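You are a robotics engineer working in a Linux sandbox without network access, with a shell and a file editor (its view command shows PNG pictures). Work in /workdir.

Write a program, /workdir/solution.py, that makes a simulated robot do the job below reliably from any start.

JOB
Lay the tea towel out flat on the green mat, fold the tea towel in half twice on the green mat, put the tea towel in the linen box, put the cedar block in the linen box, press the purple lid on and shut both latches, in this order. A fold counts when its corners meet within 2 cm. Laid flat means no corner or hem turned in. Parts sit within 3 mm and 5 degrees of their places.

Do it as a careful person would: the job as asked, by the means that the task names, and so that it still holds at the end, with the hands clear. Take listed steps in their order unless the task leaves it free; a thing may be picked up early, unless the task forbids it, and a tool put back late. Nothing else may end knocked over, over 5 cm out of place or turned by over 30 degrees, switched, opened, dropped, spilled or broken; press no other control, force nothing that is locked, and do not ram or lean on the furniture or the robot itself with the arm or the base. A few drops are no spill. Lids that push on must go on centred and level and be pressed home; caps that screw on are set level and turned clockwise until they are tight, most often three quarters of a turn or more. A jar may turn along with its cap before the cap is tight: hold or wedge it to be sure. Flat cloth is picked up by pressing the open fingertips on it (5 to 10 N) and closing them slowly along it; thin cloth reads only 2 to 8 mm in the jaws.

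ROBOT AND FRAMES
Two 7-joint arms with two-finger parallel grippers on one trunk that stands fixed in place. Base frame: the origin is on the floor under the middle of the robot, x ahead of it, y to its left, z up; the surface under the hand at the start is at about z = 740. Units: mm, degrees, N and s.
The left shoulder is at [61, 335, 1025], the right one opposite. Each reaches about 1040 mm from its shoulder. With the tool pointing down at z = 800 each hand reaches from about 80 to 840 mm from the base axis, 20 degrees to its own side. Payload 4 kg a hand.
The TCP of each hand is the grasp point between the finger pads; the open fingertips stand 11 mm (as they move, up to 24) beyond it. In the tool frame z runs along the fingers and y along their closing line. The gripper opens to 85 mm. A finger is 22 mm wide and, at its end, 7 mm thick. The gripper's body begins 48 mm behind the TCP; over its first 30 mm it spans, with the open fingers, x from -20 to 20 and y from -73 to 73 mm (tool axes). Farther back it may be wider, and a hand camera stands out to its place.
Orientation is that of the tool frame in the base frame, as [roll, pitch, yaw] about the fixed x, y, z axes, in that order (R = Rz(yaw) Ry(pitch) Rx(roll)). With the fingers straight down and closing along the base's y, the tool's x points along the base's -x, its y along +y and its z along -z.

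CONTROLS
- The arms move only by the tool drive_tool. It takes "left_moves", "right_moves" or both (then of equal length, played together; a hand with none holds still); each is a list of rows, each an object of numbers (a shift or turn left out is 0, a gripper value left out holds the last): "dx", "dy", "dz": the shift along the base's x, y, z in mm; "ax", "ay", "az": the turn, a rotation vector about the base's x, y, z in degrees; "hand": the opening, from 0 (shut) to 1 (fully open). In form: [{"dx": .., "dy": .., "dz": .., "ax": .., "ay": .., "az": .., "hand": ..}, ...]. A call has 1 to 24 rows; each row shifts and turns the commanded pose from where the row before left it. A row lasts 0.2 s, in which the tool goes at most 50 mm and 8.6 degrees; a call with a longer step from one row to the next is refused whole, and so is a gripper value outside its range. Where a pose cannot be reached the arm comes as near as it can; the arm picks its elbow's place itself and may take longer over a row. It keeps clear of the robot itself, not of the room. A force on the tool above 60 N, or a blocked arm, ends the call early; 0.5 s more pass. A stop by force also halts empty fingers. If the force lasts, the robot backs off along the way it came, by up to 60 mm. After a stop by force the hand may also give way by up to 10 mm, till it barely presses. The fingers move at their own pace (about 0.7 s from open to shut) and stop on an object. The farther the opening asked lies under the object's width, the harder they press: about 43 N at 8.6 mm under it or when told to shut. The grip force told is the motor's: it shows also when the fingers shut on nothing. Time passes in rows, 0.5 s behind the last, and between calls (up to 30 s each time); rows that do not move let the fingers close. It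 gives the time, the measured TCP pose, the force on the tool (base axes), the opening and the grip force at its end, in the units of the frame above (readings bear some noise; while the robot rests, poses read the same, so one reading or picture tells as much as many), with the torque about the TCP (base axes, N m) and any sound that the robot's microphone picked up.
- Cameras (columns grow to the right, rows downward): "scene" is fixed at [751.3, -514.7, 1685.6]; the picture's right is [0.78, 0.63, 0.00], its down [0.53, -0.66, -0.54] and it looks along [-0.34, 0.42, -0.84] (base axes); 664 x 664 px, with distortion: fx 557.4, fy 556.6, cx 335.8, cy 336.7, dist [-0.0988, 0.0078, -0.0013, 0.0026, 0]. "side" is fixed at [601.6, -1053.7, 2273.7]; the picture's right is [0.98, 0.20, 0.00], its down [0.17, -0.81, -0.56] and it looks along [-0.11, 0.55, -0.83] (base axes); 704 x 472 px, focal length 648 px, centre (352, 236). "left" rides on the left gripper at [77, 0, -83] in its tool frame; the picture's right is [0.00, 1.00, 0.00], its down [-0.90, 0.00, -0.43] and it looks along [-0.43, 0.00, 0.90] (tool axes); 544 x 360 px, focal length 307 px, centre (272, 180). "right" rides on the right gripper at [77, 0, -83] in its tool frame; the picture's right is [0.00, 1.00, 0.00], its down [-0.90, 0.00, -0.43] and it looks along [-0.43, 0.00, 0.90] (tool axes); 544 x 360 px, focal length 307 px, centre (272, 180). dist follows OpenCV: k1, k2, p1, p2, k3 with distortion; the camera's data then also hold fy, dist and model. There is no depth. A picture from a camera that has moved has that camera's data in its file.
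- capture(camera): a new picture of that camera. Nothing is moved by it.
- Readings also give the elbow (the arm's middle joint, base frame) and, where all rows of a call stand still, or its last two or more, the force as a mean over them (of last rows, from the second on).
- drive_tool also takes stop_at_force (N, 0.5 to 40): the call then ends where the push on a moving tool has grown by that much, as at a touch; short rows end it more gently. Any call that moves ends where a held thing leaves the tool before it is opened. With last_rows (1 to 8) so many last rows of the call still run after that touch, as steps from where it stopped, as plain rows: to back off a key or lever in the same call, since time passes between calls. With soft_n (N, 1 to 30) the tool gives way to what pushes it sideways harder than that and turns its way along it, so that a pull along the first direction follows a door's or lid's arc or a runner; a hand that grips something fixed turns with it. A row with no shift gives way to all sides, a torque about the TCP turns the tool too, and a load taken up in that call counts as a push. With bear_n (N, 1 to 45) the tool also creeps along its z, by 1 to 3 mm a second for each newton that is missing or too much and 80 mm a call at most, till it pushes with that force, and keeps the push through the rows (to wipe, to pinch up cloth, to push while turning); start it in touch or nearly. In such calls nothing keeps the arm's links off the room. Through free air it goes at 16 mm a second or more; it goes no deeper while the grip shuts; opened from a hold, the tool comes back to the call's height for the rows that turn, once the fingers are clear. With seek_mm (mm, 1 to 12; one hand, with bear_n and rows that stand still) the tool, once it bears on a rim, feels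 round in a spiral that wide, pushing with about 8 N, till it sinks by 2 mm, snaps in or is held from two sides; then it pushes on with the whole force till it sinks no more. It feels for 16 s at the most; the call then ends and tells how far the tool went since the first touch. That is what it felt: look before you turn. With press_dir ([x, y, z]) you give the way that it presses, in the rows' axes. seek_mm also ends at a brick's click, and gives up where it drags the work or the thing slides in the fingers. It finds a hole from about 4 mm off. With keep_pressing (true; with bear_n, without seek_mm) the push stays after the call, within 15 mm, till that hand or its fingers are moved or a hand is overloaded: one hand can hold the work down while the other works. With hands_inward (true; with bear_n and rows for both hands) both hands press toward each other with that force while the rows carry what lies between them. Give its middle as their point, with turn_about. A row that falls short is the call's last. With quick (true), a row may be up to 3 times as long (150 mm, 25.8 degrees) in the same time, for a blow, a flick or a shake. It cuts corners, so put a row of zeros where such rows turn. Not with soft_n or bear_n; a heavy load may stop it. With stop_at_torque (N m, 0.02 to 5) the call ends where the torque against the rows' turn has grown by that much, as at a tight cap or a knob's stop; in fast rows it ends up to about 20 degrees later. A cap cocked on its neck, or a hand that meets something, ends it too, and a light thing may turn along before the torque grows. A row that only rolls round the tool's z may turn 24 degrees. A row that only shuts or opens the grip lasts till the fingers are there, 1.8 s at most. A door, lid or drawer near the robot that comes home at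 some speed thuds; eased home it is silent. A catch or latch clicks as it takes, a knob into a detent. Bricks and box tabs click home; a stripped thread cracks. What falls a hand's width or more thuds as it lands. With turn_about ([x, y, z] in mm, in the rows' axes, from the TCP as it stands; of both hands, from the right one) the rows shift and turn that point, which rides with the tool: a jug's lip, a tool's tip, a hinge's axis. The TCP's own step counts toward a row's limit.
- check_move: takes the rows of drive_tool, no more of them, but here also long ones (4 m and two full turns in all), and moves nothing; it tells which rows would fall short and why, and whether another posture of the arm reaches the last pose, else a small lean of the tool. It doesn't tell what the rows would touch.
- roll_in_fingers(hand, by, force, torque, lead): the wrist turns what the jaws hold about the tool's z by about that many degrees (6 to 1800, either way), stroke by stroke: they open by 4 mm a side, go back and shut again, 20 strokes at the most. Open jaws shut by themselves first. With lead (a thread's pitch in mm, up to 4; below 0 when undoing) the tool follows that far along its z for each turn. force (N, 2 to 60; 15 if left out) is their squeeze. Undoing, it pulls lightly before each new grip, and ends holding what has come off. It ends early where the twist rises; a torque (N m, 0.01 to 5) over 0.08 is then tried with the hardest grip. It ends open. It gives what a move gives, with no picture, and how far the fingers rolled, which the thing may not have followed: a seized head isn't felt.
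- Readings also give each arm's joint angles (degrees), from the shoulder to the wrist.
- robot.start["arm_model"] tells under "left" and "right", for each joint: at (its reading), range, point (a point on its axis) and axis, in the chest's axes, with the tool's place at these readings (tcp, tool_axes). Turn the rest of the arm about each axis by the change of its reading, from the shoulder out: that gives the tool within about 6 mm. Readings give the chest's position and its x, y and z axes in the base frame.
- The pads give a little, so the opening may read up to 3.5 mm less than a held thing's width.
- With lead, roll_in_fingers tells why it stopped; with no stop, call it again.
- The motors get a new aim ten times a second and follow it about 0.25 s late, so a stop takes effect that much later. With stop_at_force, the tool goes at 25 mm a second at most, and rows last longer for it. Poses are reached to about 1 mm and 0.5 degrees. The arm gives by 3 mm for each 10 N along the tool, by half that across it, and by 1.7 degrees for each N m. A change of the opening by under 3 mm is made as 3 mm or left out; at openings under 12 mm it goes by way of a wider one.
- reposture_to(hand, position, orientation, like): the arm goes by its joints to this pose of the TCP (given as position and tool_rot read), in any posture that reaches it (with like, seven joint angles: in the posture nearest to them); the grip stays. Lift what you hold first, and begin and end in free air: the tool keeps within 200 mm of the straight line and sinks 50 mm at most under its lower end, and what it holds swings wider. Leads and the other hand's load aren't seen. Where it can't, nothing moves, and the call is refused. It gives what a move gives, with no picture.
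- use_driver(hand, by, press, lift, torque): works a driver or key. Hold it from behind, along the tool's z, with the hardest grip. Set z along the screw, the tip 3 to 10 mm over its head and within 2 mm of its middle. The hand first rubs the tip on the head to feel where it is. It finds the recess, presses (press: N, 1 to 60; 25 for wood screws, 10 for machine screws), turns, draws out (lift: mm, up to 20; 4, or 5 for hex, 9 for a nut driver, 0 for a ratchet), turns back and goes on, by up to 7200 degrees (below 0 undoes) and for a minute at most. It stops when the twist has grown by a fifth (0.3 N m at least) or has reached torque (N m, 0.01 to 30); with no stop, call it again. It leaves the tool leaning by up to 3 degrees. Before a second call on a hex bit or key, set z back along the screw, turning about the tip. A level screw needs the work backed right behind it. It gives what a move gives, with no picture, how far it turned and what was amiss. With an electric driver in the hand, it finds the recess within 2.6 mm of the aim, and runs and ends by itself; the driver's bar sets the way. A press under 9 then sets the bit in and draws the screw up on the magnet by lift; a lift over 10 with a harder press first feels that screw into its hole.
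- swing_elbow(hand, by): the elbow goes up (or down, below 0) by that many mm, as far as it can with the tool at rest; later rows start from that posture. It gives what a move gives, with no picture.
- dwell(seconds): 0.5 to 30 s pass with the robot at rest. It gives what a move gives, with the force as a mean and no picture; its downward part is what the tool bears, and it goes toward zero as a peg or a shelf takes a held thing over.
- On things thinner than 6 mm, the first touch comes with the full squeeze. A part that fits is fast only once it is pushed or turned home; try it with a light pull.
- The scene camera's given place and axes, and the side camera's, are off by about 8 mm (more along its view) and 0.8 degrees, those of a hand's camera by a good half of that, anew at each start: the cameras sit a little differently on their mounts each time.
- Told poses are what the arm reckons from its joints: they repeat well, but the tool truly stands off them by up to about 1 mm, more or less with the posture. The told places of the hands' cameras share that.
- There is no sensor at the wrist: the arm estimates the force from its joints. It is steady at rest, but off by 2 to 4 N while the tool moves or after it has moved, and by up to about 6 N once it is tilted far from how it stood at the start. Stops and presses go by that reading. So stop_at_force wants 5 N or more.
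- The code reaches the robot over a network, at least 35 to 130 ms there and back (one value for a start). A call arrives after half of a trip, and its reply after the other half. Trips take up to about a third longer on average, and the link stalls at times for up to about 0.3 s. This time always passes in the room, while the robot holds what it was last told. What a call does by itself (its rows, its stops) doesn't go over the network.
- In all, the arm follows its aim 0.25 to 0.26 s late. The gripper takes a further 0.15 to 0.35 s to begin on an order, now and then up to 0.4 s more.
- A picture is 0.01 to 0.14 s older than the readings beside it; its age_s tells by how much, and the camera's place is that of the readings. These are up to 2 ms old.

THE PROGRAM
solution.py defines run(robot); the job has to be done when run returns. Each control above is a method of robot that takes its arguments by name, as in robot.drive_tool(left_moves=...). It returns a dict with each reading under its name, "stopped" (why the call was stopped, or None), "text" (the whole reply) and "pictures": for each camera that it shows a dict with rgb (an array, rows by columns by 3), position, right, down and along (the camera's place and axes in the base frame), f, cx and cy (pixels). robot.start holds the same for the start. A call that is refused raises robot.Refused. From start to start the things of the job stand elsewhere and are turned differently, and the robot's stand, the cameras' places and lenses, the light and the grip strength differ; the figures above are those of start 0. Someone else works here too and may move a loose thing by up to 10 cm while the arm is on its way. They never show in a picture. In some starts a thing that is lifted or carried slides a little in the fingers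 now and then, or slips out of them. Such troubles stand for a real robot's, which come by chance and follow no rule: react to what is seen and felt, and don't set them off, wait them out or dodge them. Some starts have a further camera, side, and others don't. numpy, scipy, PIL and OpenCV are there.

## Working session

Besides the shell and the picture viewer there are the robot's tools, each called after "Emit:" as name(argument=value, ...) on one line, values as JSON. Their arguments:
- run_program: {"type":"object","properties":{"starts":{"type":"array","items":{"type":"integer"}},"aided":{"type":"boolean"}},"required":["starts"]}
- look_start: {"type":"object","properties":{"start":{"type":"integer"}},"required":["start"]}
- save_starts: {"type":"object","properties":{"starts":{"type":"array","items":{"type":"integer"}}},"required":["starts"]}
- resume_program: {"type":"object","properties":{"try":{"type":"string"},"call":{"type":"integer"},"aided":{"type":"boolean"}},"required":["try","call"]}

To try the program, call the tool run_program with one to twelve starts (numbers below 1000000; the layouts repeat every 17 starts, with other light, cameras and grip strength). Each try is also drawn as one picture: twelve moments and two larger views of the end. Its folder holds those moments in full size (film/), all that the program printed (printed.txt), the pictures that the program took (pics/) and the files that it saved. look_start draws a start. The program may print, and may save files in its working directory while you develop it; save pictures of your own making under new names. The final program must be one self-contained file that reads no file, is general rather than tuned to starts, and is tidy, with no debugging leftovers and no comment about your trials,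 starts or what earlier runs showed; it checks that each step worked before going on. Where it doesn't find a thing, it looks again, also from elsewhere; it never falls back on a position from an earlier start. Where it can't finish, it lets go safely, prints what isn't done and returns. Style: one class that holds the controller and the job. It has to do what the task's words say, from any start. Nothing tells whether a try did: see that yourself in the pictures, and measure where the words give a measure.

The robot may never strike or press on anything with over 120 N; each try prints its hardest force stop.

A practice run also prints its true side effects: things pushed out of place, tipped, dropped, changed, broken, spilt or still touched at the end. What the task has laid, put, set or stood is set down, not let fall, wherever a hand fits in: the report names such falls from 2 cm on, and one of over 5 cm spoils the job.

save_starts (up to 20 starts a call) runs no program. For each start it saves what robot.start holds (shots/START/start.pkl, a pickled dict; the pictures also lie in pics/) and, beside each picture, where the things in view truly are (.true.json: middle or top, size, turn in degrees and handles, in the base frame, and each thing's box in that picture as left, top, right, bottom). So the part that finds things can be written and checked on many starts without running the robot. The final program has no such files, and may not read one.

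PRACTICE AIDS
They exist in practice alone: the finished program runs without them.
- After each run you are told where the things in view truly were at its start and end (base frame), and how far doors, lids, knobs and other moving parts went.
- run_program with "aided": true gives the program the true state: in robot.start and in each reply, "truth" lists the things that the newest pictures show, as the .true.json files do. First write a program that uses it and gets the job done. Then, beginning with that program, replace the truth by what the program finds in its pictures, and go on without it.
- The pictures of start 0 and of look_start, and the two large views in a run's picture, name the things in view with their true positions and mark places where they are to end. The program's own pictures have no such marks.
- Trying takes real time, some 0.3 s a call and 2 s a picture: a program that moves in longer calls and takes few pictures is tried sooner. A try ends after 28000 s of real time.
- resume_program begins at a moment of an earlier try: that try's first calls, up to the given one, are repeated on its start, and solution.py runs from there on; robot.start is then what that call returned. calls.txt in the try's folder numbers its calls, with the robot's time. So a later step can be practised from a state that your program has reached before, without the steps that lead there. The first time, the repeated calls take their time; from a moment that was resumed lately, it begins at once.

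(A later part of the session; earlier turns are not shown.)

```bash
cd /workdir && cat src/20_eyes.py src/30_mat.py src/40_towelsee.py
```

```text
    # ---------------------------------------------------------------- eyes

    def view_pose(self, hand, point, height, yaw, tilt=0.0):
        """The pose from which the hand's camera, `height` above the point, sees it clear of the fingers."""
        lean = toward(yaw) * (tilt - CAMERA_DIP)
        back = toward(yaw) * height * math.tan(math.radians(10 - tilt))
        camera = np.asarray(point, float) + np.r_[back, height]
        return self.aim(hand, camera - tool_axes(yaw, lean) @ CAMERA_AT, yaw, lean)

    def shoot(self, camera):
        self.last_picture = self.develop(camera, self.robot.capture(camera=camera)['pictures'][camera])
        return self.last_picture

    def develop(self, camera, picture):
        """Adds the tone to a picture, and the mask of the pixels that the fingers leave free."""
        log = np.log(cv2.GaussianBlur(picture['rgb'].astype(np.float32), (0, 0), 0.7) + 4)
        tone = np.dstack([log[..., 0] - log[..., 2], log[..., 1] - (log[..., 0] + log[..., 2]) / 2, log.mean(2)])
        picture = dict(picture, camera=camera, tone=tone, free=np.ones(tone.shape[:2], np.uint8))
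        if camera in SIDE:
            pose, half = self.pose(camera), self.opening(camera) / 2
            axes = tool_axes(pose[3], pose[4:])
            for side in (-1, 1):
                for block in ([(14, -4, 13, finger_length(2 * half) + 2), (15, -4, 16, -20)], [(22, -2, 24, -12), (22, -half, 72 - half, -50)]):
                    corners = [[x, side * (half + y), z] for reach, *ys, z in block for x in (-reach, reach) for y in ys]
                    outline = self.project(picture, pose[:3] + np.array(corners) @ axes.T)
                    cv2.fillConvexPoly(picture['free'], cv2.convexHull(outline.astype(np.int32)), 0)
        if camera not in self.white:
            pale = tone[(np.abs(tone[..., 0]) < 0.25) & (np.abs(tone[..., 1]) < 0.1) & (tone[..., 2] > 4)]
            self.white[camera] = np.median(pale, 0) if len(pale) > 500 else np.array([0, 0, 4.7])
        return picture

    def camera_frame(self, picture):
        """The camera's place and axes, set right by the measured error of its mount."""
        axes = np.column_stack([picture['right'], picture['down'], picture['along']])
        error = self.mount_error.get(picture['camera'], np.zeros(6))
        return picture['position'] + axes @ error[:3], axes @ Rotation.from_rotvec(error[3:], degrees=True).as_matrix()

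    @staticmethod
    def lens(picture):
        matrix = np.array([[picture['f'], 0, picture['cx'] - 0.5],
                           [0, picture.get('fy', picture['f']), picture['cy'] - 0.5], [0, 0, 1]])
        return matrix, np.array(picture.get('dist', np.zeros(5)), float)

    def project(self, picture, points):
        place, axes = self.camera_frame(picture)
        seen = (np.reshape(points, (-1, 3)) - place) @ axes
        x, y = np.clip(seen[:, :2] / np.maximum(seen[:, 2:], 1e-3), -1.5, 1.5).T
        matrix, (k1, k2, p1, p2, k3) = self.lens(picture)
        r2 = x * x + y * y
        gain = 1 + r2 * (k1 + r2 * (k2 + r2 * k3))
        bent = np.column_stack([x * gain + 2 * p1 * x * y + p2 * (r2 + 2 * x * x),
                                y * gain + p1 * (r2 + 2 * y * y) + 2 * p2 * x * y])
        return bent * np.diag(matrix)[:2] + matrix[:2, 2]

    def rays(self, picture, pixels):
        flat = cv2.undistortPoints(np.reshape(pixels, (-1, 1, 2)).astype(float), *self.lens(picture))[:, 0]
        return np.column_stack([flat, np.ones(len(flat))]) @ self.camera_frame(picture)[1].T

    def on_plane(self, picture, pixels, z):
        """Where the rays of the pixels meet the level plane at z."""
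        place, rays = self.camera_frame(picture)[0], self.rays(picture, pixels)
        return (place + rays * ((z - place[2]) / rays[:, 2:]))[:, :2]

    def sample(self, picture, xy, z):
        """The tone at points (an array of rows by columns by 2) of a level plane, and which of them are in view."""
        pixels = self.project(picture, np.dstack([xy, np.full(xy.shape[:2], z)]))
        pixels = pixels.reshape(xy.shape).astype(np.float32)
        tone = cv2.remap(picture['tone'], pixels, None, cv2.INTER_LINEAR, borderMode=cv2.BORDER_REPLICATE)
        seen = cv2.remap(picture['free'], pixels, None, cv2.INTER_NEAREST) > 0
        return tone - self.white[picture['camera']], seen

    @staticmethod
    def grid(middle, half, pitch=1.0):
        """Points of the plane round the middle; the first index runs along x, the second along y."""
        xs, ys = (m + np.arange(-h, h + pitch / 2, pitch) for m, h in zip(middle, half))
        return np.dstack(np.meshgrid(xs, ys, indexing='ij'))

    @staticmethod
    def shows(kind, tone):
        """Which points have the colour of that kind of thing."""
        warm, green, bright = np.moveaxis(tone, -1, 0)
        if kind == 'mat':
            return (green > 0.14) & (warm < 0) & (warm > -0.45)
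        if kind == 'stripe':
            return (warm < -0.4) & (np.abs(green) < 0.15) & (bright > -1.9)
        if kind == 'linen':
            return (warm > 0.04) & (warm < 0.25) & (np.abs(green) < 0.08) & (bright > -1.2)
        if kind == 'lid':
            return (green < -0.085) & (warm < -0.05) & (bright > -1.9)
        if kind == 'purple':
            return (green < -0.3) & (warm < -0.1)
        if kind == 'cedar':
            return (warm > 0.4) & (green < 0.05) & (green > -0.2) & (bright > -1.9)
        return (warm > 0.5) & (green > 0.3)

    @staticmethod
    def blobs(mask, clean=3):
        """The connected parts of a mask, largest first."""
        mask = cv2.morphologyEx(mask.astype(np.uint8), cv2.MORPH_OPEN, np.ones((clean, clean), np.uint8))
        count, labels, stats, _ = cv2.connectedComponentsWithStats(mask)
        return [labels == k for k in sorted(range(1, count), key=lambda k: -stats[k, cv2.CC_STAT_AREA])[:12]]

    @staticmethod
    def rectangle(points):
        """Middle, heading of the long side, and (long, short) size of the tightest rectangle round the points."""
        middle, size, angle = cv2.minAreaRect(points.astype(np.float32))
        return np.array(middle), wrap(angle + 90 * (size[1] > size[0]), 180), np.sort(size)[::-1]

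    def edge_pixels(self, picture, points, normals, z, channel, levels, reach):
        """Pixels on an edge near the points: going along the normals, a channel of the tone passes from
        about levels[0] to about levels[1]. Returns them with the indices of their points."""
        steps = np.arange(-reach - 5, reach + 5.1, 0.5)
        tone, seen = self.sample(picture, points[:, None] + normals[:, None] * steps[:, None], z)
        share = (tone[..., channel] - levels[0]) / (levels[1] - levels[0])
        found, kept = [], []
        for k in np.flatnonzero(seen.all(1)):
            jump = np.convolve(share[k], np.r_[np.ones(8), 0, -np.ones(8)] / 8, 'same')
            at = 10 + int(np.argmax(jump[10:-10]))
            inner, outer = tone[k, at - 10:at - 5], tone[k, at + 6:at + 11]
            if abs(share[k, at - 10:at - 5].mean()) > 0.35 or abs(share[k, at + 6:at + 11].mean() - 1) > 0.35:
                continue
            low, high = self.linear(inner).mean(0), self.linear(outer).mean(0)
            mix = (self.linear(tone[k, at - 6:at + 7]) - low) @ (high - low) / norm(high - low) ** 2
            found.append(points[k] + normals[k] * (steps[at] + 0.5 * (6.5 - np.clip(mix, 0, 1).sum())))
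            kept.append(k)
        found = np.reshape(found, (-1, 2))
        return self.project(picture, np.column_stack([found, np.full(len(found), z)])), np.array(kept, int)

    @staticmethod
    def linear(tone):
        """Red, green and blue of a tone."""
        return np.exp(tone @ np.array([[0.5, 0, -0.5], [-1 / 3, 2 / 3, -1 / 3], [1, 1, 1]]))

    # ---------------------------------------------------------------- the mat, and the cameras' mounts

    def on_mat(self, x, y, z=0.0):
        """The place that lies at x, y from the mat's middle, along its sides, and z over it."""
        return np.r_[self.mat[:2] + turn2(self.mat[2]) @ [x, y], MAT_Z + z]

    def mat_coordinates(self, xy):
        return (np.asarray(xy)[..., :2] - self.mat[:2]) @ turn2(self.mat[2])

    def spot_mat(self, pictures):
        xy = self.grid((500, 0), (400, 600), 4)
        green = np.zeros(xy.shape[:2], bool)
        for picture in pictures:
            tone, seen = self.sample(picture, xy, MAT_Z)
            green |= self.shows('mat', tone) & seen
        for blob in self.blobs(green)[:1]:
            middle, angle, size = self.rectangle(xy[blob])
            if np.all(np.abs(size[::-1] - MAT_SIZE) < 60):
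                return np.r_[middle, wrap(angle - 90, 180)]
        return None

    def find_mat(self):
        pictures = [self.develop(camera, picture) for camera, picture in self.robot.start['pictures'].items()]
        self.mat = self.spot_mat(pictures)
        self.first_pictures = pictures
        for hand in SIDE:
            if self.now[hand + '_joint angles'][6] < 0:
                self.unwind(hand, self.aim(hand, [400, SIDE[hand] * 430, TABLE_Z + 270], SIDE[hand] * 180))
        for x in (420, 320, 540):
            if self.mat is None:
                self.travel({hand: self.view_pose(hand, [x, side * 220, MAT_Z], 440, 180) for hand, side in SIDE.items()})
                self.mat = self.spot_mat([self.shoot(hand) for hand in SIDE])
        if self.mat is None:
            raise Unfinished('the green mat was not found')

    def calibrate(self):
        """Looks at the mat's edges from several sides and fits its place and the errors of both camera mounts."""
        pictures = []
        for x, y, height, yaw, tilt in ((50, 210, 330, 30, 25), (0, 190, 300, 95, 0), (0, 240, 420, 180, 0),
                                        (0, 170, 260, 250, 25)):
            self.travel({hand: self.view_pose(hand, self.on_mat(x, side * y), height, side * yaw, tilt)
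                         for hand, side in SIDE.items()}, opening=0)
            pictures += [self.shoot(hand) for hand in SIDE]
        for reach in (30, 8, 4):
            self.fit_mat(pictures, reach)
        for hand in SIDE:
            ring = self.mat_edge(12)[0][None]
            samples = [self.sample(picture, ring, TABLE_Z) for picture in pictures if picture['camera'] == hand]
            self.white[hand] = self.white[hand] + np.median(np.vstack([tone[seen] for tone, seen in samples]), 0)

    def mat_edge(self, outside=0.0):
        """Points round the mat, their outward normals, and the same normals in the mat's axes."""
        points, normals = [], []
        for normal in np.array([[1, 0], [-1, 0], [0, 1], [0, -1]]):
            across = np.abs(normal[::-1])
            for place in np.arange(12 - across @ self.mat_size / 2, across @ self.mat_size / 2 - 12, 10):
                points.append(normal * (self.mat_size / 2 + outside) + across * place)
                normals.append(normal)
        turn = turn2(self.mat[2]).T
        return self.mat[:2] + np.array(points) @ turn, np.array(normals) @ turn, np.array(normals)

    def fit_mat(self, pictures, reach):
        points, normals, sides = self.mat_edge()
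        edges = [(picture, *self.edge_pixels(picture, points, normals, MAT_Z, 1, (0.27, 0), reach))
                 for picture in pictures]
        edges = [edge for edge in edges if len(edge[2])]
        if sum(len(kept) for _, _, kept in edges) < 100:
            raise Unfinished("the mat's edges do not show")

        def misses(guess):
            self.mat, self.mat_size = guess[:3], guess[3:5]
            self.mount_error = dict(zip(SIDE, guess[5:].reshape(2, 6)))
            off = [((self.mat_coordinates(self.on_plane(picture, pixels, MAT_Z)) - sides[kept] * self.mat_size / 2)
                    * sides[kept]).sum(1) for picture, pixels, kept in edges]
            return np.concatenate(off + [self.mat_size - MAT_SIZE, guess[5:] * np.tile(np.repeat([0.3, 3], 3), 2)])

        first = np.r_[self.mat, self.mat_size, *(self.mount_error.get(hand, np.zeros(6)) for hand in SIDE)]
        self.misfit = misses(least_squares(misses, first, loss='soft_l1', x_scale='jac').x)

    # ---------------------------------------------------------------- seeing the towel

    def over_mat(self, xy, margin=0.0):
        return np.all(np.abs(self.mat_coordinates(xy)) < self.mat_size / 2 - margin, axis=-1)

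    def see_towel(self, picture, middle, half, z=MAT_Z + 2):
        """The towel in a picture, as a dict of its maps, outline, area, tips and bare corners; None if it isn't there."""
        xy = self.grid(middle, half)
        tone, seen = self.sample(picture, xy, z)
        stripe = self.shows('stripe', tone) & seen
        pale = np.abs(tone[..., 1] + 0.015) < 0.135
        cloth = np.where(self.over_mat(xy, 4), pale, self.shows('linen', cv2.GaussianBlur(tone, (0, 0), 1.2)) | stripe) & seen
        cloth = cv2.morphologyEx(cloth.astype(np.uint8), cv2.MORPH_CLOSE, cv2.getStructuringElement(cv2.MORPH_ELLIPSE, (9, 9)))
        parts = [part for part in self.blobs(cloth) if part.sum() > 3000 and (part & stripe).sum() > 150]
        if not parts:
            return None
        cloth = ndimage.binary_fill_holes(parts[0])
        outline = max(cv2.findContours(cloth.astype(np.uint8), cv2.RETR_EXTERNAL, cv2.CHAIN_APPROX_NONE)[0], key=len)[:, 0, ::-1]
        seen[[0, -1]] = seen[:, [0, -1]] = False
        to_stripe = ndimage.distance_transform_edt(~ndimage.binary_opening(stripe & cloth, np.ones((2, 2))))
        towel = dict(xy=xy, tone=tone, cloth=cloth, area=float(cloth.sum()), middle=xy[cloth].mean(0), outline=xy[tuple(outline.T)],
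                     to_stripe=to_stripe[tuple(outline.T)], hidden=ndimage.distance_transform_edt(seen)[tuple(outline.T)] < 4)
        towel['tips'] = self.tips(towel)
        towel['corners'] = self.see_corners(picture, middle, half, z)
        return towel

    def tips(self, towel):
        """The sharp points of the outline, best first. Each has its place, the way into the cloth
        and a score that is high where it looks like a corner: white, at a hem's width from the stripes."""
        line = ndimage.gaussian_filter1d(towel['outline'], 1.5, axis=0, mode='wrap')
        run = np.r_[0, np.cumsum(np.linalg.norm(np.diff(line, axis=0, append=line[:1]), axis=1))]

        def along(distance):
            return np.column_stack([np.interp(run[:-1] + distance, run[:-1], line[:, k], period=run[-1]) for k in (0, 1)])

        ahead, behind = along(24) - line, along(-24) - line
        turning = np.sign(np.sum(line[:, 0] * np.roll(line[:, 1], -1) - line[:, 1] * np.roll(line[:, 0], -1)))
        angle = np.degrees(turning * (np.arctan2(*behind.T[::-1]) - np.arctan2(*ahead.T[::-1]))) % 360
        sharpest = (angle == ndimage.minimum_filter1d(angle, 31, mode='wrap')) & (angle < 135) & ~towel['hidden']
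        found = []
        for k in np.flatnonzero(sharpest):
            score = np.interp(angle[k], (100, 140), (1, 0)) * np.interp(towel['to_stripe'][k], (5, 20, 33, 50), (0.3, 1, 1, 0.1))
            found.append(dict(place=line[k], inward=unit(unit(ahead[k]) + unit(behind[k])), score=score))
        return sorted(found, key=lambda tip: -tip['score'])

    def see_corners(self, picture, middle, half, z):
        """The corners that lie flat and bare, best first. Each has its place, the ways of its long and its short
        edge, and a score. They are told by their pattern: a square of linen, and the stripes that end beside it."""
        xy = self.grid(middle, half)
        tone, seen = self.sample(picture, xy, z)
        warm, green = tone[..., 0], tone[..., 1]
        to_stripe = ndimage.distance_transform_edt(~ndimage.binary_opening(self.shows('stripe', tone) & seen, np.ones((2, 2))))
        maps = np.dstack([np.clip(warm, -0.04, 0.13), np.clip((-warm - np.abs(green)) / 0.45, 0, 1), seen])
        maps = cv2.GaussianBlur(maps.astype(np.float32), (0, 0), 1.3)

        def match(places, angle, turn):
            def mean(longs, shorts):
                offsets = np.array([toward(angle) * u + toward(angle + turn) * v for u in longs for v in shorts])
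                at = (places[:, None] + offsets - xy[0, 0])[..., ::-1].astype(np.float32)
                return cv2.remap(maps, at, None, cv2.INTER_LINEAR).mean(1).T

            hem, bars = (4, 10, 16, 22), (29, 41, 45, 49)
            strips = np.array([[mean([depth], hem), mean(hem, [depth])] for depth in (11, 3, -3, -11)])
            steps = (strips[:2, :, 0].min(0) - strips[2:, :, 0].max(0)) * (strips[2, :, 2] > 0.9)
            stripes = mean(bars, (5, 11, 17))[1] - mean(bars[:3], [-8])[1] - 2 * mean((8, 19), (5, 17))[1]
            return (8 * steps.min(0) + 2 * steps.mean(0)) * np.maximum(stripes, 0) / (1 + self.over_mat(places, -5))

        def best_fits(places, angles, turns):
            ways = list(itertools.product(angles, turns))
            scores = np.array([match(places, *way) for way in ways])
            return scores.max(0), [ways[k] for k in scores.argmax(0)]

        places, found = xy[::3, ::3][np.abs(to_stripe[::3, ::3] - 28) < 10], []
        if len(places):
            scores, ways = best_fits(places, range(0, 360, 10), (90, -90))
            while scores.max() > 0.12 and len(found) < 5:
                k = scores.argmax()
                near = self.grid(places[k], (3, 3), 0.5).reshape(-1, 2)
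                fine, fine_ways = best_fits(near, ways[k][0] + np.arange(-8, 9, 2), ways[k][1:])
                angle, turn = fine_ways[fine.argmax()]
                found.append(dict(place=near[fine.argmax()], long=toward(angle), short=toward(angle + turn), score=fine.max()))
                scores[np.linalg.norm(places - places[k], axis=1) < 25] = 0
        return sorted((corner for corner in found if corner['score'] > 0.2), key=lambda corner: -corner['score'])

    def middle_line(self, towel, near, angle, reach=120):
        """A point on the thin line that runs through `near` or close by, and the line's heading."""
        warm = np.clip(towel['tone'][..., 0], -0.4, 0.2)
        depth = ((cv2.GaussianBlur(warm, (0, 0), 4) - warm) * ndimage.binary_erosion(towel['cloth'], iterations=6)).astype(np.float32)

        def strength(shift, turn):
            points = near + np.array([[x, shift] for x in range(-reach, reach + 1, 3)]) @ turn2(angle + turn).T
            return ndimage.map_coordinates(depth, (points - towel['xy'][0, 0]).T, order=1).sum()

        shift, turn = max(itertools.product(np.arange(-15, 15.1, 0.5), np.arange(-8, 8.1, 0.5)), key=lambda fit: strength(*fit))
        return near + toward(angle + turn + 90) * shift, angle + turn

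    @staticmethod
    def cloth_ends(towel, point, angle):
        """Where a line through the point leaves the cloth, backward and forward."""
        points = point + np.arange(-300, 300, 0.5)[:, None] * toward(angle)
        inside = points[ndimage.map_coordinates(towel['cloth'].astype(float), (points - towel['xy'][0, 0]).T, order=1) > 0.5]
        return inside[[0, -1]] if len(inside) else np.array([point, point])

    def spot_towel(self, picture, near=None):
        """The middle of the blue stripes that lie between pale cloth, or None."""
        xy = self.grid(self.mat[:2] + [150, 0], (380, 520), 2) if near is None else self.grid(near[:2], (220, 220), 2)
        tone, seen = self.sample(picture, xy, TABLE_Z + 20)
        pale = (np.abs(tone[..., 0]) < 0.2) & (np.abs(tone[..., 1]) < 0.08) & (tone[..., 2] > -1) & seen
        between = ndimage.binary_closing(pale, np.ones((5, 5)), iterations=6)
        stripes = self.shows('stripe', tone) & between
        votes = cv2.GaussianBlur(stripes.astype(np.float32), (0, 0), 35)
        if votes.max() < 0.012:
            return None
        points = xy[stripes & (np.linalg.norm(xy - xy[np.unravel_index(votes.argmax(), votes.shape)], axis=-1) < 210)]
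        return np.percentile(points, [5, 95], axis=0).mean(0)
```

```bash
cd /workdir && cat src/50_cloth.py src/52_spread.py
```

```text
    # ---------------------------------------------------------------- handling cloth

    def plan_pinch(self, hand, xy, closing, swing=0.0, slants=(0, 15, -15, 30, -30)):
        """The pose at which the open fingertips stand round xy and close along the heading `closing`, with room in
        the wrist to turn on by `swing`, or None. It leans only across that line, so that both fingers touch."""
        z = (MAT_Z if self.over_mat(xy) else TABLE_Z) + 2
        plans = []
        for slant, quarter in itertools.product(slants, (90, -90)):
            yaw = closing + slant + quarter
            wound = max(abs(self.winding(hand, xy, yaw) + turn) for turn in (0, swing))
            lean = self.least_lean(hand, np.r_[xy, z + 30], toward(yaw), 24)
            if lean is not None and wound < 160:
                tip = np.r_[xy + unit(lean) * min(6, norm(lean)), z + 0.19 * norm(lean)]
                plans.append((abs(slant) + norm(lean) + 0.05 * wound, self.at_tip(hand, tip, yaw, lean, PINCH_WIDTH)))
        return min(plans, key=lambda plan: plan[0])[1] if plans else None

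    def plan_corner(self, hand, corner, goal, across=False):
        """The pose that pinches a corner, closing along its long edge or across it, and the yaw with which the hand
        then has the long edge run along the heading `goal`; None if the hand can't do that."""
        swing = wrap(goal - heading(corner['long']))
        first, second, depth = ('short', 'long', 38) if across else ('long', 'short', 27)
        pose = self.plan_pinch(hand, corner['place'] + corner[first] * depth + corner[second] * 12, heading(corner[first]), swing)
        return None if pose is None else (pose, pose[3] + swing)

    def plan_tip(self, hand, tip, goal):
        """The same for a bunched tip, taken between the fingers; `goal` is the heading for the way into the cloth."""
        swing = wrap(goal - heading(tip['inward']))
        pose = self.plan_pinch(hand, tip['place'] + tip['inward'] * 24, heading(tip['inward']) + 90, swing)
        return None if pose is None else (pose, pose[3] + swing)

    def hover(self, poses):
        """Takes the hands, opened for a pinch, over their poses."""
        self.send({hand: self.above(hand, pose, 105) for hand, pose in poses.items()}, opening=PINCH_WIDTH)

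    def corner_again(self, hand, corner, within=40):
        """The same corner as the hand's camera sees it now, or None."""
        found = self.see_corners(self.shoot(hand), corner['place'], (within + 60,) * 2, MAT_Z + 2 * self.over_mat(corner['place']))
        alike = [new for new in found if norm(new['place'] - corner['place']) < within
                 and min(new['long'] @ corner['long'], new['short'] @ corner['short']) > 0.7]
        return alike[0] if alike else None

    def press(self, hands, force, rows=7):
        self.drive({hand: [{}] * rows for hand in hands}, bear_n=force, press_dir=[0, 0, -1])

    def pinch(self, poses):
        """Presses the open fingertips on the cloth and shuts them slowly along it; tells whether all hands hold it."""
        self.move({hand: shifted(pose, dz=6) for hand, pose in poses.items()}, opening=PINCH_WIDTH, step=25)
        self.press(poses, 7)
        widths = [*np.arange(PINCH_WIDTH, 12, -6), 0]
        rows = [{'dx': 0.3 * (-1) ** k, 'dz': finger_length(b) - finger_length(a), 'hand': float(b / 85)}
                for k, (a, b) in enumerate(zip(widths, widths[1:]))]
        self.drive({hand: rows + [{}] * 3 for hand in poses})
        self.trace('pinched', poses)
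        return all(map(self.holds_cloth, poses))

    def pinch_firmly(self, poses, inward):
        """Pinches; a hand that comes up empty tries again, farther along its way into the cloth."""
        for depth in (0, 7, 14):
            if self.pinch({hand: shifted(pose, *inward[hand] * depth) for hand, pose in poses.items()}):
                return True
            poses = {hand: pose for hand, pose in poses.items() if not self.holds_cloth(hand)}
            self.lift(poses, 25)
            self.grip(poses, PINCH_WIDTH)
        return False

    def holds_cloth(self, hand):
        return 0.6 < self.opening(hand) < 16

    def span(self):
        return norm(self.pose('left')[:2] - self.pose('right')[:2])

    def draw_taut(self, longest):
        """Moves the hands apart till the cloth between them pulls, and returns their span."""
        way = unit(self.pose('left')[:2] - self.pose('right')[:2]) * max(1.0, longest - self.span()) / 2
        self.move({hand: shifted(self.pose(hand), *(side * way)) for hand, side in SIDE.items()}, step=4, stop_at_force=4)
        self.trace('taut')
        return self.span()

    def holding(self, hand, tip, yaw):
        """The pose that has the shut fingertips at `tip`, with the wrist wound to that yaw."""
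        lean = self.least_lean(hand, shifted(np.r_[tip, 0, 0, 0], dz=24)[:3])
        if lean is None:
            raise Unfinished('a place is out of reach')
        return np.r_[tip - finger_length(0) * tool_axes(yaw, lean)[:, 2], yaw, lean]

    def carry(self, yaws, line, course, step=35):
        """Moves the hands that hold cloth through the stations of a course. A station is x, y, z on the mat;
        the left fingertips stand off it by half of `line`, the right ones by as much the other way."""
        ways = {hand: [self.holding(hand, self.on_mat(*(np.array([x, y]) + SIDE[hand] * np.asarray(line) / 2), z), yaw)
                       for x, y, z in course] for hand, yaw in yaws.items()}
        self.move(ways, step=step)
        return all(map(self.holds_cloth, yaws)) and self.travel({hand: way[-1] for hand, way in ways.items()})

    def release(self, hands, width=24):
        self.grip(hands, width)
        self.move({hand: self.above(hand, self.pose(hand), 90) for hand in hands}, step=25)

    def put_down(self):
        """Sets down on the mat whatever cloth the hands hold, and takes them away."""
        hands = [hand for hand in SIDE if self.holds_cloth(hand)]
        self.say('put down', hands)
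        if len(hands) == 1 and self.pose(hands[0])[2] > MAT_Z + 70:
            hand, side = hands[0], SIDE[hands[0]]
            self.send({other(hand): self.rest_pose(other(hand))})
            self.carry({hand: self.pose(hand)[3]}, (0, 0), [(0, -side * 60, self.pose(hand)[2] - MAT_Z - 24), (0, side * 150, 25)])
        elif hands:
            self.travel({hand: shifted(self.pose(hand), dz=min(0.0, MAT_Z + 50 - self.pose(hand)[2])) for hand in hands})
        self.release(hands or list(SIDE), PINCH_WIDTH)

    # ---------------------------------------------------------------- laying the towel out

    def spread_towel(self):
        """Works on the towel till it is seen to lie flat on the mat, and returns its corners."""
        pulls, self.trail = 0, 1
        for attempt in range(self.attempts):
            towel = self.look_at_mat() if attempt else None
            frame = towel and self.towel_frame(towel)
            if towel is None or towel['area'] < 12000:
                self.fetch_towel(attempt)
            elif frame and frame['bare'] and frame['dent'] < 5 and frame['lack'].max() < 5 and self.over_mat(frame['places']).all():
                self.say('STEP FLAT')
                return frame
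            elif frame and frame['bare'] and frame['lack'].max() > 4 and pulls < 2:
                self.pull_corners(frame)
                pulls += 1
            else:
                pulls = 0
                if not (frame and self.lay_again(frame) or self.lay_by_edge(towel)):
                    self.unfurl_from(towel['corners'], towel['tips'], attempt)
            if self.now['time_s'] > self.limit: self.look_at_mat(); break
        raise Unfinished('the tea towel is not laid flat')

    def look_at_mat(self):
        self.go({'left': self.view_pose('left', self.on_mat(-10, 0), 460, 180)}, opening=85)
        return self.see_towel(self.shoot('left'), self.mat[:2], (230, 290))

    def fetch_towel(self, attempt):
        """Finds the heap and starts on it."""
        heap = self.find('tea towel', self.spot_towel, 400, 180)
        corners = self.see_corners(self.last_picture, heap, (190, 210), TABLE_Z + 2)
        if not corners:
            corners = self.see_corners(self.look_at('left', heap + [0, 90], 280, 150), heap, (190, 210), TABLE_Z + 2)
        corners.sort(key=lambda corner: -corner['score'] - corner['place'][1] / 500)
        self.say('heap', heap, [(np.round(c['place']).tolist(), round(float(c['score']), 2)) for c in corners])
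        tips = [dict(place=heap + toward(way) * 55, inward=-toward(way)) for way in (180, 135)]
        self.unfurl_from(corners, tips, attempt)

    def unfurl_from(self, corners, tips, attempt):
        """Takes the towel by the first of the corners, or else of the tips, that a hand can reach, and unfurls it."""
        for end in corners + tips:
            first = 'left' if self.mat_coordinates(end['place'])[1] > -90 else 'right'
            for hand in (first, other(first)):
                along = self.mat[2] - SIDE[hand] * 90
                if 'long' in end:
                    plan = self.plan_corner(hand, end, along)
                    if plan is None:
                        continue
                    self.send({other(hand): self.rest_pose(other(hand))})
                    self.hover({hand: plan[0]})
                    corner = self.corner_again(hand, end, 130)
                    plan = corner and self.plan_corner(hand, corner, along)
                    self.say('corner', end['place'], heading(end['long']), corner and corner['place'], plan and plan[0])
                    if not plan:
                        break
                    twist = np.sign(wrap(heading(corner['short']) - heading(corner['long'])))
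                else:
                    plan, twist = self.plan_tip(hand, end, along + 35), 1
                    if plan is None:
                        continue
                    self.send({other(hand): self.rest_pose(other(hand))})
                self.hover({hand: plan[0]})
                inward = {hand: unit(plan[0][:2] - (corner if 'long' in end else end)['place'])}
                if not (self.pinch_firmly({hand: plan[0]}, inward) and self.unfurl(hand, plan[1], twist)):
                    self.put_down()
                return

    def unfurl(self, hand, yaw, twist):
        """With one corner in the hand, the other hand takes the opposite corner from the end of the towel's train.
        Laid down by that diagonal, the towel shows the corner at the end of the long edge, and is laid flat by that
        edge. `twist` is 1 where the corner's short edge runs to the left of its long one, else -1."""
        side, helper = SIDE[hand], other(hand)
        along, trail = self.mat[2] - side * 90, side * twist
        yaws = {hand: yaw - 35 * twist}
        self.move({hand: self.above(hand, self.pose(hand), 140)}, step=25)
        train = [(60, -side * 60, 420), (20, -side * 150, 500), (20, -side * 115, 470), (20, side * 280, 190)]
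        if not (self.holds_cloth(hand) and self.carry(yaws, (0, 0), train)):
            return False
        self.trace('train')

        towel = self.look_beside(helper, self.on_mat(30, -side * 20))
        if towel is None:
            return False
        cloth = towel['xy'][towel['cloth']]
        end = cloth[np.argmax(cloth @ toward(along))]
        near, far = (cloth[np.linalg.norm(cloth - end, axis=1) < reach].mean(0) for reach in (35, 70))
        inward = unit(far - end)
        plan = self.plan_tip(helper, dict(place=near - inward * 22, inward=inward), along + 180)
        if plan is None:
            return False
        self.hover({helper: plan[0]})
        if not self.pinch_firmly({helper: plan[0]}, {helper: inward}):
            return False
        yaws[helper] = plan[1]
        if not self.carry(yaws, (0, min(self.span(), 380)), [(20, 70 * side, 230), (trail * -150, 20, 290)]):
            return False
        line = (0, self.draw_taut(440) - 6)
        self.peek('diagonal')
        if not self.carry(yaws, line, [(trail * x, 20, z) for x, z in ((-170, 270), (-145, 225), (-40, 145), (70, 65), (135, 25))]):
            return False
        self.release([helper], PINCH_WIDTH)

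        expected = self.on_mat(trail * -50, 20 - side * (280 - line[1] / 2))
        towel = self.look_beside(helper, expected)
        ends = [] if towel is None else [corner for corner in towel['corners'] if corner['long'] @ toward(along) < -0.4] + towel['tips']
        ends = [end for end in ends if 300 < norm(end['place'] - self.pose(hand)[:2]) < 400 and norm(end['place'] - expected[:2]) < 130]
        self.say('ends', expected, [(np.round(e['place']).tolist(), 'long' in e) for e in ends])
        plan = self.plan_end(helper, ends[0], along + 180, trail) if ends else None
        if plan is None:
            return False
        self.hover({helper: plan[0]})
        corner = 'long' in ends[0] and self.corner_again(helper, ends[0])
        plan = corner and self.plan_corner(helper, corner, along + 180) or plan
        inward = {helper: unit(plan[0][:2] - ends[0]['place'])}
        return self.pinch_firmly({helper: plan[0]}, inward) and self.lay_flat({hand: yaw, helper: plan[1]}, trail)

    def look_beside(self, hand, place):
        """Looks at the mat round a place while the other hand goes on holding the towel."""
        self.send({hand: self.view_pose(hand, np.r_[place[:2], MAT_Z], 320, SIDE[hand] * 180)}, opening={hand: 85})
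        return self.see_towel(self.shoot(hand), place[:2], (170, 230))

    def plan_end(self, hand, end, goal, trail):
        """Plans the pinch of a corner or a tip at the end of a long edge, which is to run along the heading `goal`."""
        if 'long' in end:
            return self.plan_corner(hand, end, goal)
        return self.plan_tip(hand, end, goal + 45 * trail * SIDE[hand])

    def lay_by_edge(self, towel):
        """Takes the towel by both ends of a long edge and lays it anew; tells whether it found such an edge."""
        pairs = []
        for left, right in itertools.permutations(towel['corners'] + towel['tips'], 2):
            line = right['place'] - left['place']
            clean = [(end, unit(line) * side) for end, side in ((left, 1), (right, -1)) if 'long' in end]
            if (clean and 310 < norm(line) < 415 and abs(wrap(heading(line) - self.mat[2] + 90)) < 60
                    and all(end['long'] @ way > 0.85 for end, way in clean)):
                inside = sum(end['short'] for end, _ in clean)
                score = len(clean) + min(left['score'], right['score'], 1) / 2 + norm(inside) + norm(line) / 200
                pairs.append((score, dict(left=left, right=right), np.sign(inside @ toward(heading(line) + 90))))
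        for _, ends, trail in sorted(pairs, key=lambda pair: -pair[0]):
            plans = {hand: self.plan_end(hand, end, self.mat[2] - SIDE[hand] * 90, trail) for hand, end in ends.items()}
            if all(plans.values()):
                self.say('edge', [(np.round(e['place']).tolist(), 'long' in e) for e in ends.values()], trail)
                self.hover({hand: plan[0] for hand, plan in plans.items()})
                for hand, end in ends.items():
                    corner = 'long' in end and self.corner_again(hand, end)
                    plans[hand] = corner and self.plan_corner(hand, corner, self.mat[2] - SIDE[hand] * 90) or plans[hand]
                inward = {hand: unit(plans[hand][0][:2] - end['place']) for hand, end in ends.items()}
                if not (self.pinch_firmly({hand: plan[0] for hand, plan in plans.items()}, inward)
                        and self.lay_flat({hand: plan[1] for hand, plan in plans.items()}, trail)):
                    self.put_down()
                return True
        return False

    def lay_again(self, frame):
        """Takes a towel that lies about open by the long edge that trailed, and lays it anew; tells whether it could."""
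        trail = -self.trail
        ends = dict(zip(SIDE, (frame['corners'][k] for k in ((0, 3) if trail > 0 else (1, 2)))))
        plans = {hand: self.plan_corner(hand, end, self.mat[2] - SIDE[hand] * 90, True) for hand, end in ends.items()}
        if not all(plans.values()):
            return False
        self.say('edge', [(np.round(e['place']).tolist(), round(float(e['score']), 2)) for e in ends.values()], trail)
        self.hover({hand: plan[0] for hand, plan in plans.items()})
        if not (self.pinch_firmly({hand: plan[0] for hand, plan in plans.items()},
                                  {hand: unit(end['short'] + end['long']) for hand, end in ends.items()})
                and self.lay_flat({hand: plan[1] for hand, plan in plans.items()}, trail, True)):
            self.put_down()
        return True

    def lay_flat(self, yaws, trail, across=False):
        """Lifts the towel by the long edge that the hands hold and drags it down across the mat, so that it trails
        toward the far side (trail 1) or the near one (-1). A step back at the end lays the held hem outward; then
        the fingertips open on it and draw the slack out."""
        self.trail = trail
        drop, slide = (217, 65) if across else (263, 45)
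        self.move({hand: self.above(hand, self.pose(hand), 70) for hand in SIDE}, step=25)
        if not self.carry(yaws, (0, min(self.span() - 8, 355 if across else 290)), [(trail * x, 0, drop + 55) for x in (60, 150)]):
            return False
        line = (0, self.draw_taut(380 if across else 350) - 3)
        course = [(trail * x, 0, z) for x, z in ((195, drop + 37), (172, drop + 3), (171 - drop, 44))]
        if not (self.carry(yaws, line, course) and self.carry(yaws, line, [(trail * (206 - drop), 0, 6)], step=10)):
            return False
        self.press(SIDE, 5, 4)
        ahead = toward(self.mat[2]) * -trail
        steps = [(4, width) for width in (14, 20, 26, 33, 40, 46)] + [(slide / 6, 46)] * 6 + [(0, 46)]
        self.drive({hand: [{'dx': float(ahead[0] * on), 'dy': float(ahead[1] * on + side * on / 30), 'hand': width / 85}
                           for on, width in steps] for hand, side in SIDE.items()}, bear_n=5, press_dir=[0, 0, -1])
        self.trace('slid')
        self.lift(SIDE, 70, step=25)
        return True

    def towel_frame(self, towel):
        """For a towel that lies about open on the mat: its corners (near left, far left, far right, near right),
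        with a score of 0 for those that don't lie bare, and how far the outline is drawn in between them."""
        outline = towel['outline'][~towel['hidden']]
        _, angle, size = self.rectangle(outline)
        axes = turn2(wrap(angle - 90, 180)).T
        if towel['area'] < 0.7 * np.prod(TOWEL_SIZE) or np.abs(size - TOWEL_SIZE).max() > 70:
            return None
        corners = []
        for signs in np.array([[-1, 1], [1, 1], [1, -1], [-1, -1]]):
            short, long = -signs[:, None] * axes
            tip = outline[np.argmin(outline @ (long + short))]
            near = outline[np.linalg.norm(outline - tip, axis=1) < 26]
            corner = dict(place=(near @ short).min() * short + (near @ long).min() * long, long=long, short=short, score=0)
            corners.append(next((bare for bare in towel['corners'] if norm(bare['place'] - tip) < 9 and bare['long'] @ long > 0.7), corner))
        places = np.array([corner['place'] for corner in corners])
        dent = max(cv2.pointPolygonTest(places.astype(np.float32), tuple(map(float, point)), True) for point in outline[::4])
        lack = norm(TOWEL_SIZE) - np.linalg.norm(places[:2] - places[2:], axis=1)
        self.say('frame', np.round(places).tolist(), 'dent', dent, 'bare', np.array([c['score'] for c in corners]) * 10, 'lack', lack)
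        return dict(corners=corners, places=places, dent=dent, lack=lack, bare=all(corner['score'] for corner in corners))

    def pull_corners(self, frame):
        """Draws wrinkles out: the shut fingertips press on both corners of the long edge that falls shorter
        of its place, and slide them there."""
        places = self.mat_coordinates(frame['places'])
        pair = [1, 2] if places[:, 0].mean() < 0 else [0, 3]
        way = 1 if 1 in pair else -1
        middle = np.clip(np.sort(places[:, 1])[[0, -1]].mean(), -15, 15)
        poses, shifts = {}, {}
        for (hand, side), k in zip(SIDE.items(), pair):
            corner = frame['corners'][k]
            goal = self.on_mat(way * (TOWEL_SIZE[1] / 2 + 8), middle + side * (TOWEL_SIZE[0] / 2 + 3))[:2]
            spot = corner['place'] + corner['short'] * 6 + corner['long'] * 13
            poses[hand] = self.holding(hand, np.r_[spot, MAT_Z + 9], side * 90)
            shifts[hand] = goal - corner['place']
        self.say('PULL', pair, *shifts.values())
        self.send({hand: self.above(hand, pose, 60) for hand, pose in poses.items()}, opening=0)
        self.move(poses, step=25)
        self.press(poses, 5)
        self.trace('pressed')
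        count = math.ceil(max(map(norm, shifts.values())) / 8)
        self.drive({hand: [{'dx': float(dx) / count, 'dy': float(dy) / count}] * count + [{}] for hand, (dx, dy) in shifts.items()},
                   bear_n=5, press_dir=[0, 0, -1])
        self.trace('pulled')
        self.lift(poses, 60, step=30)
```

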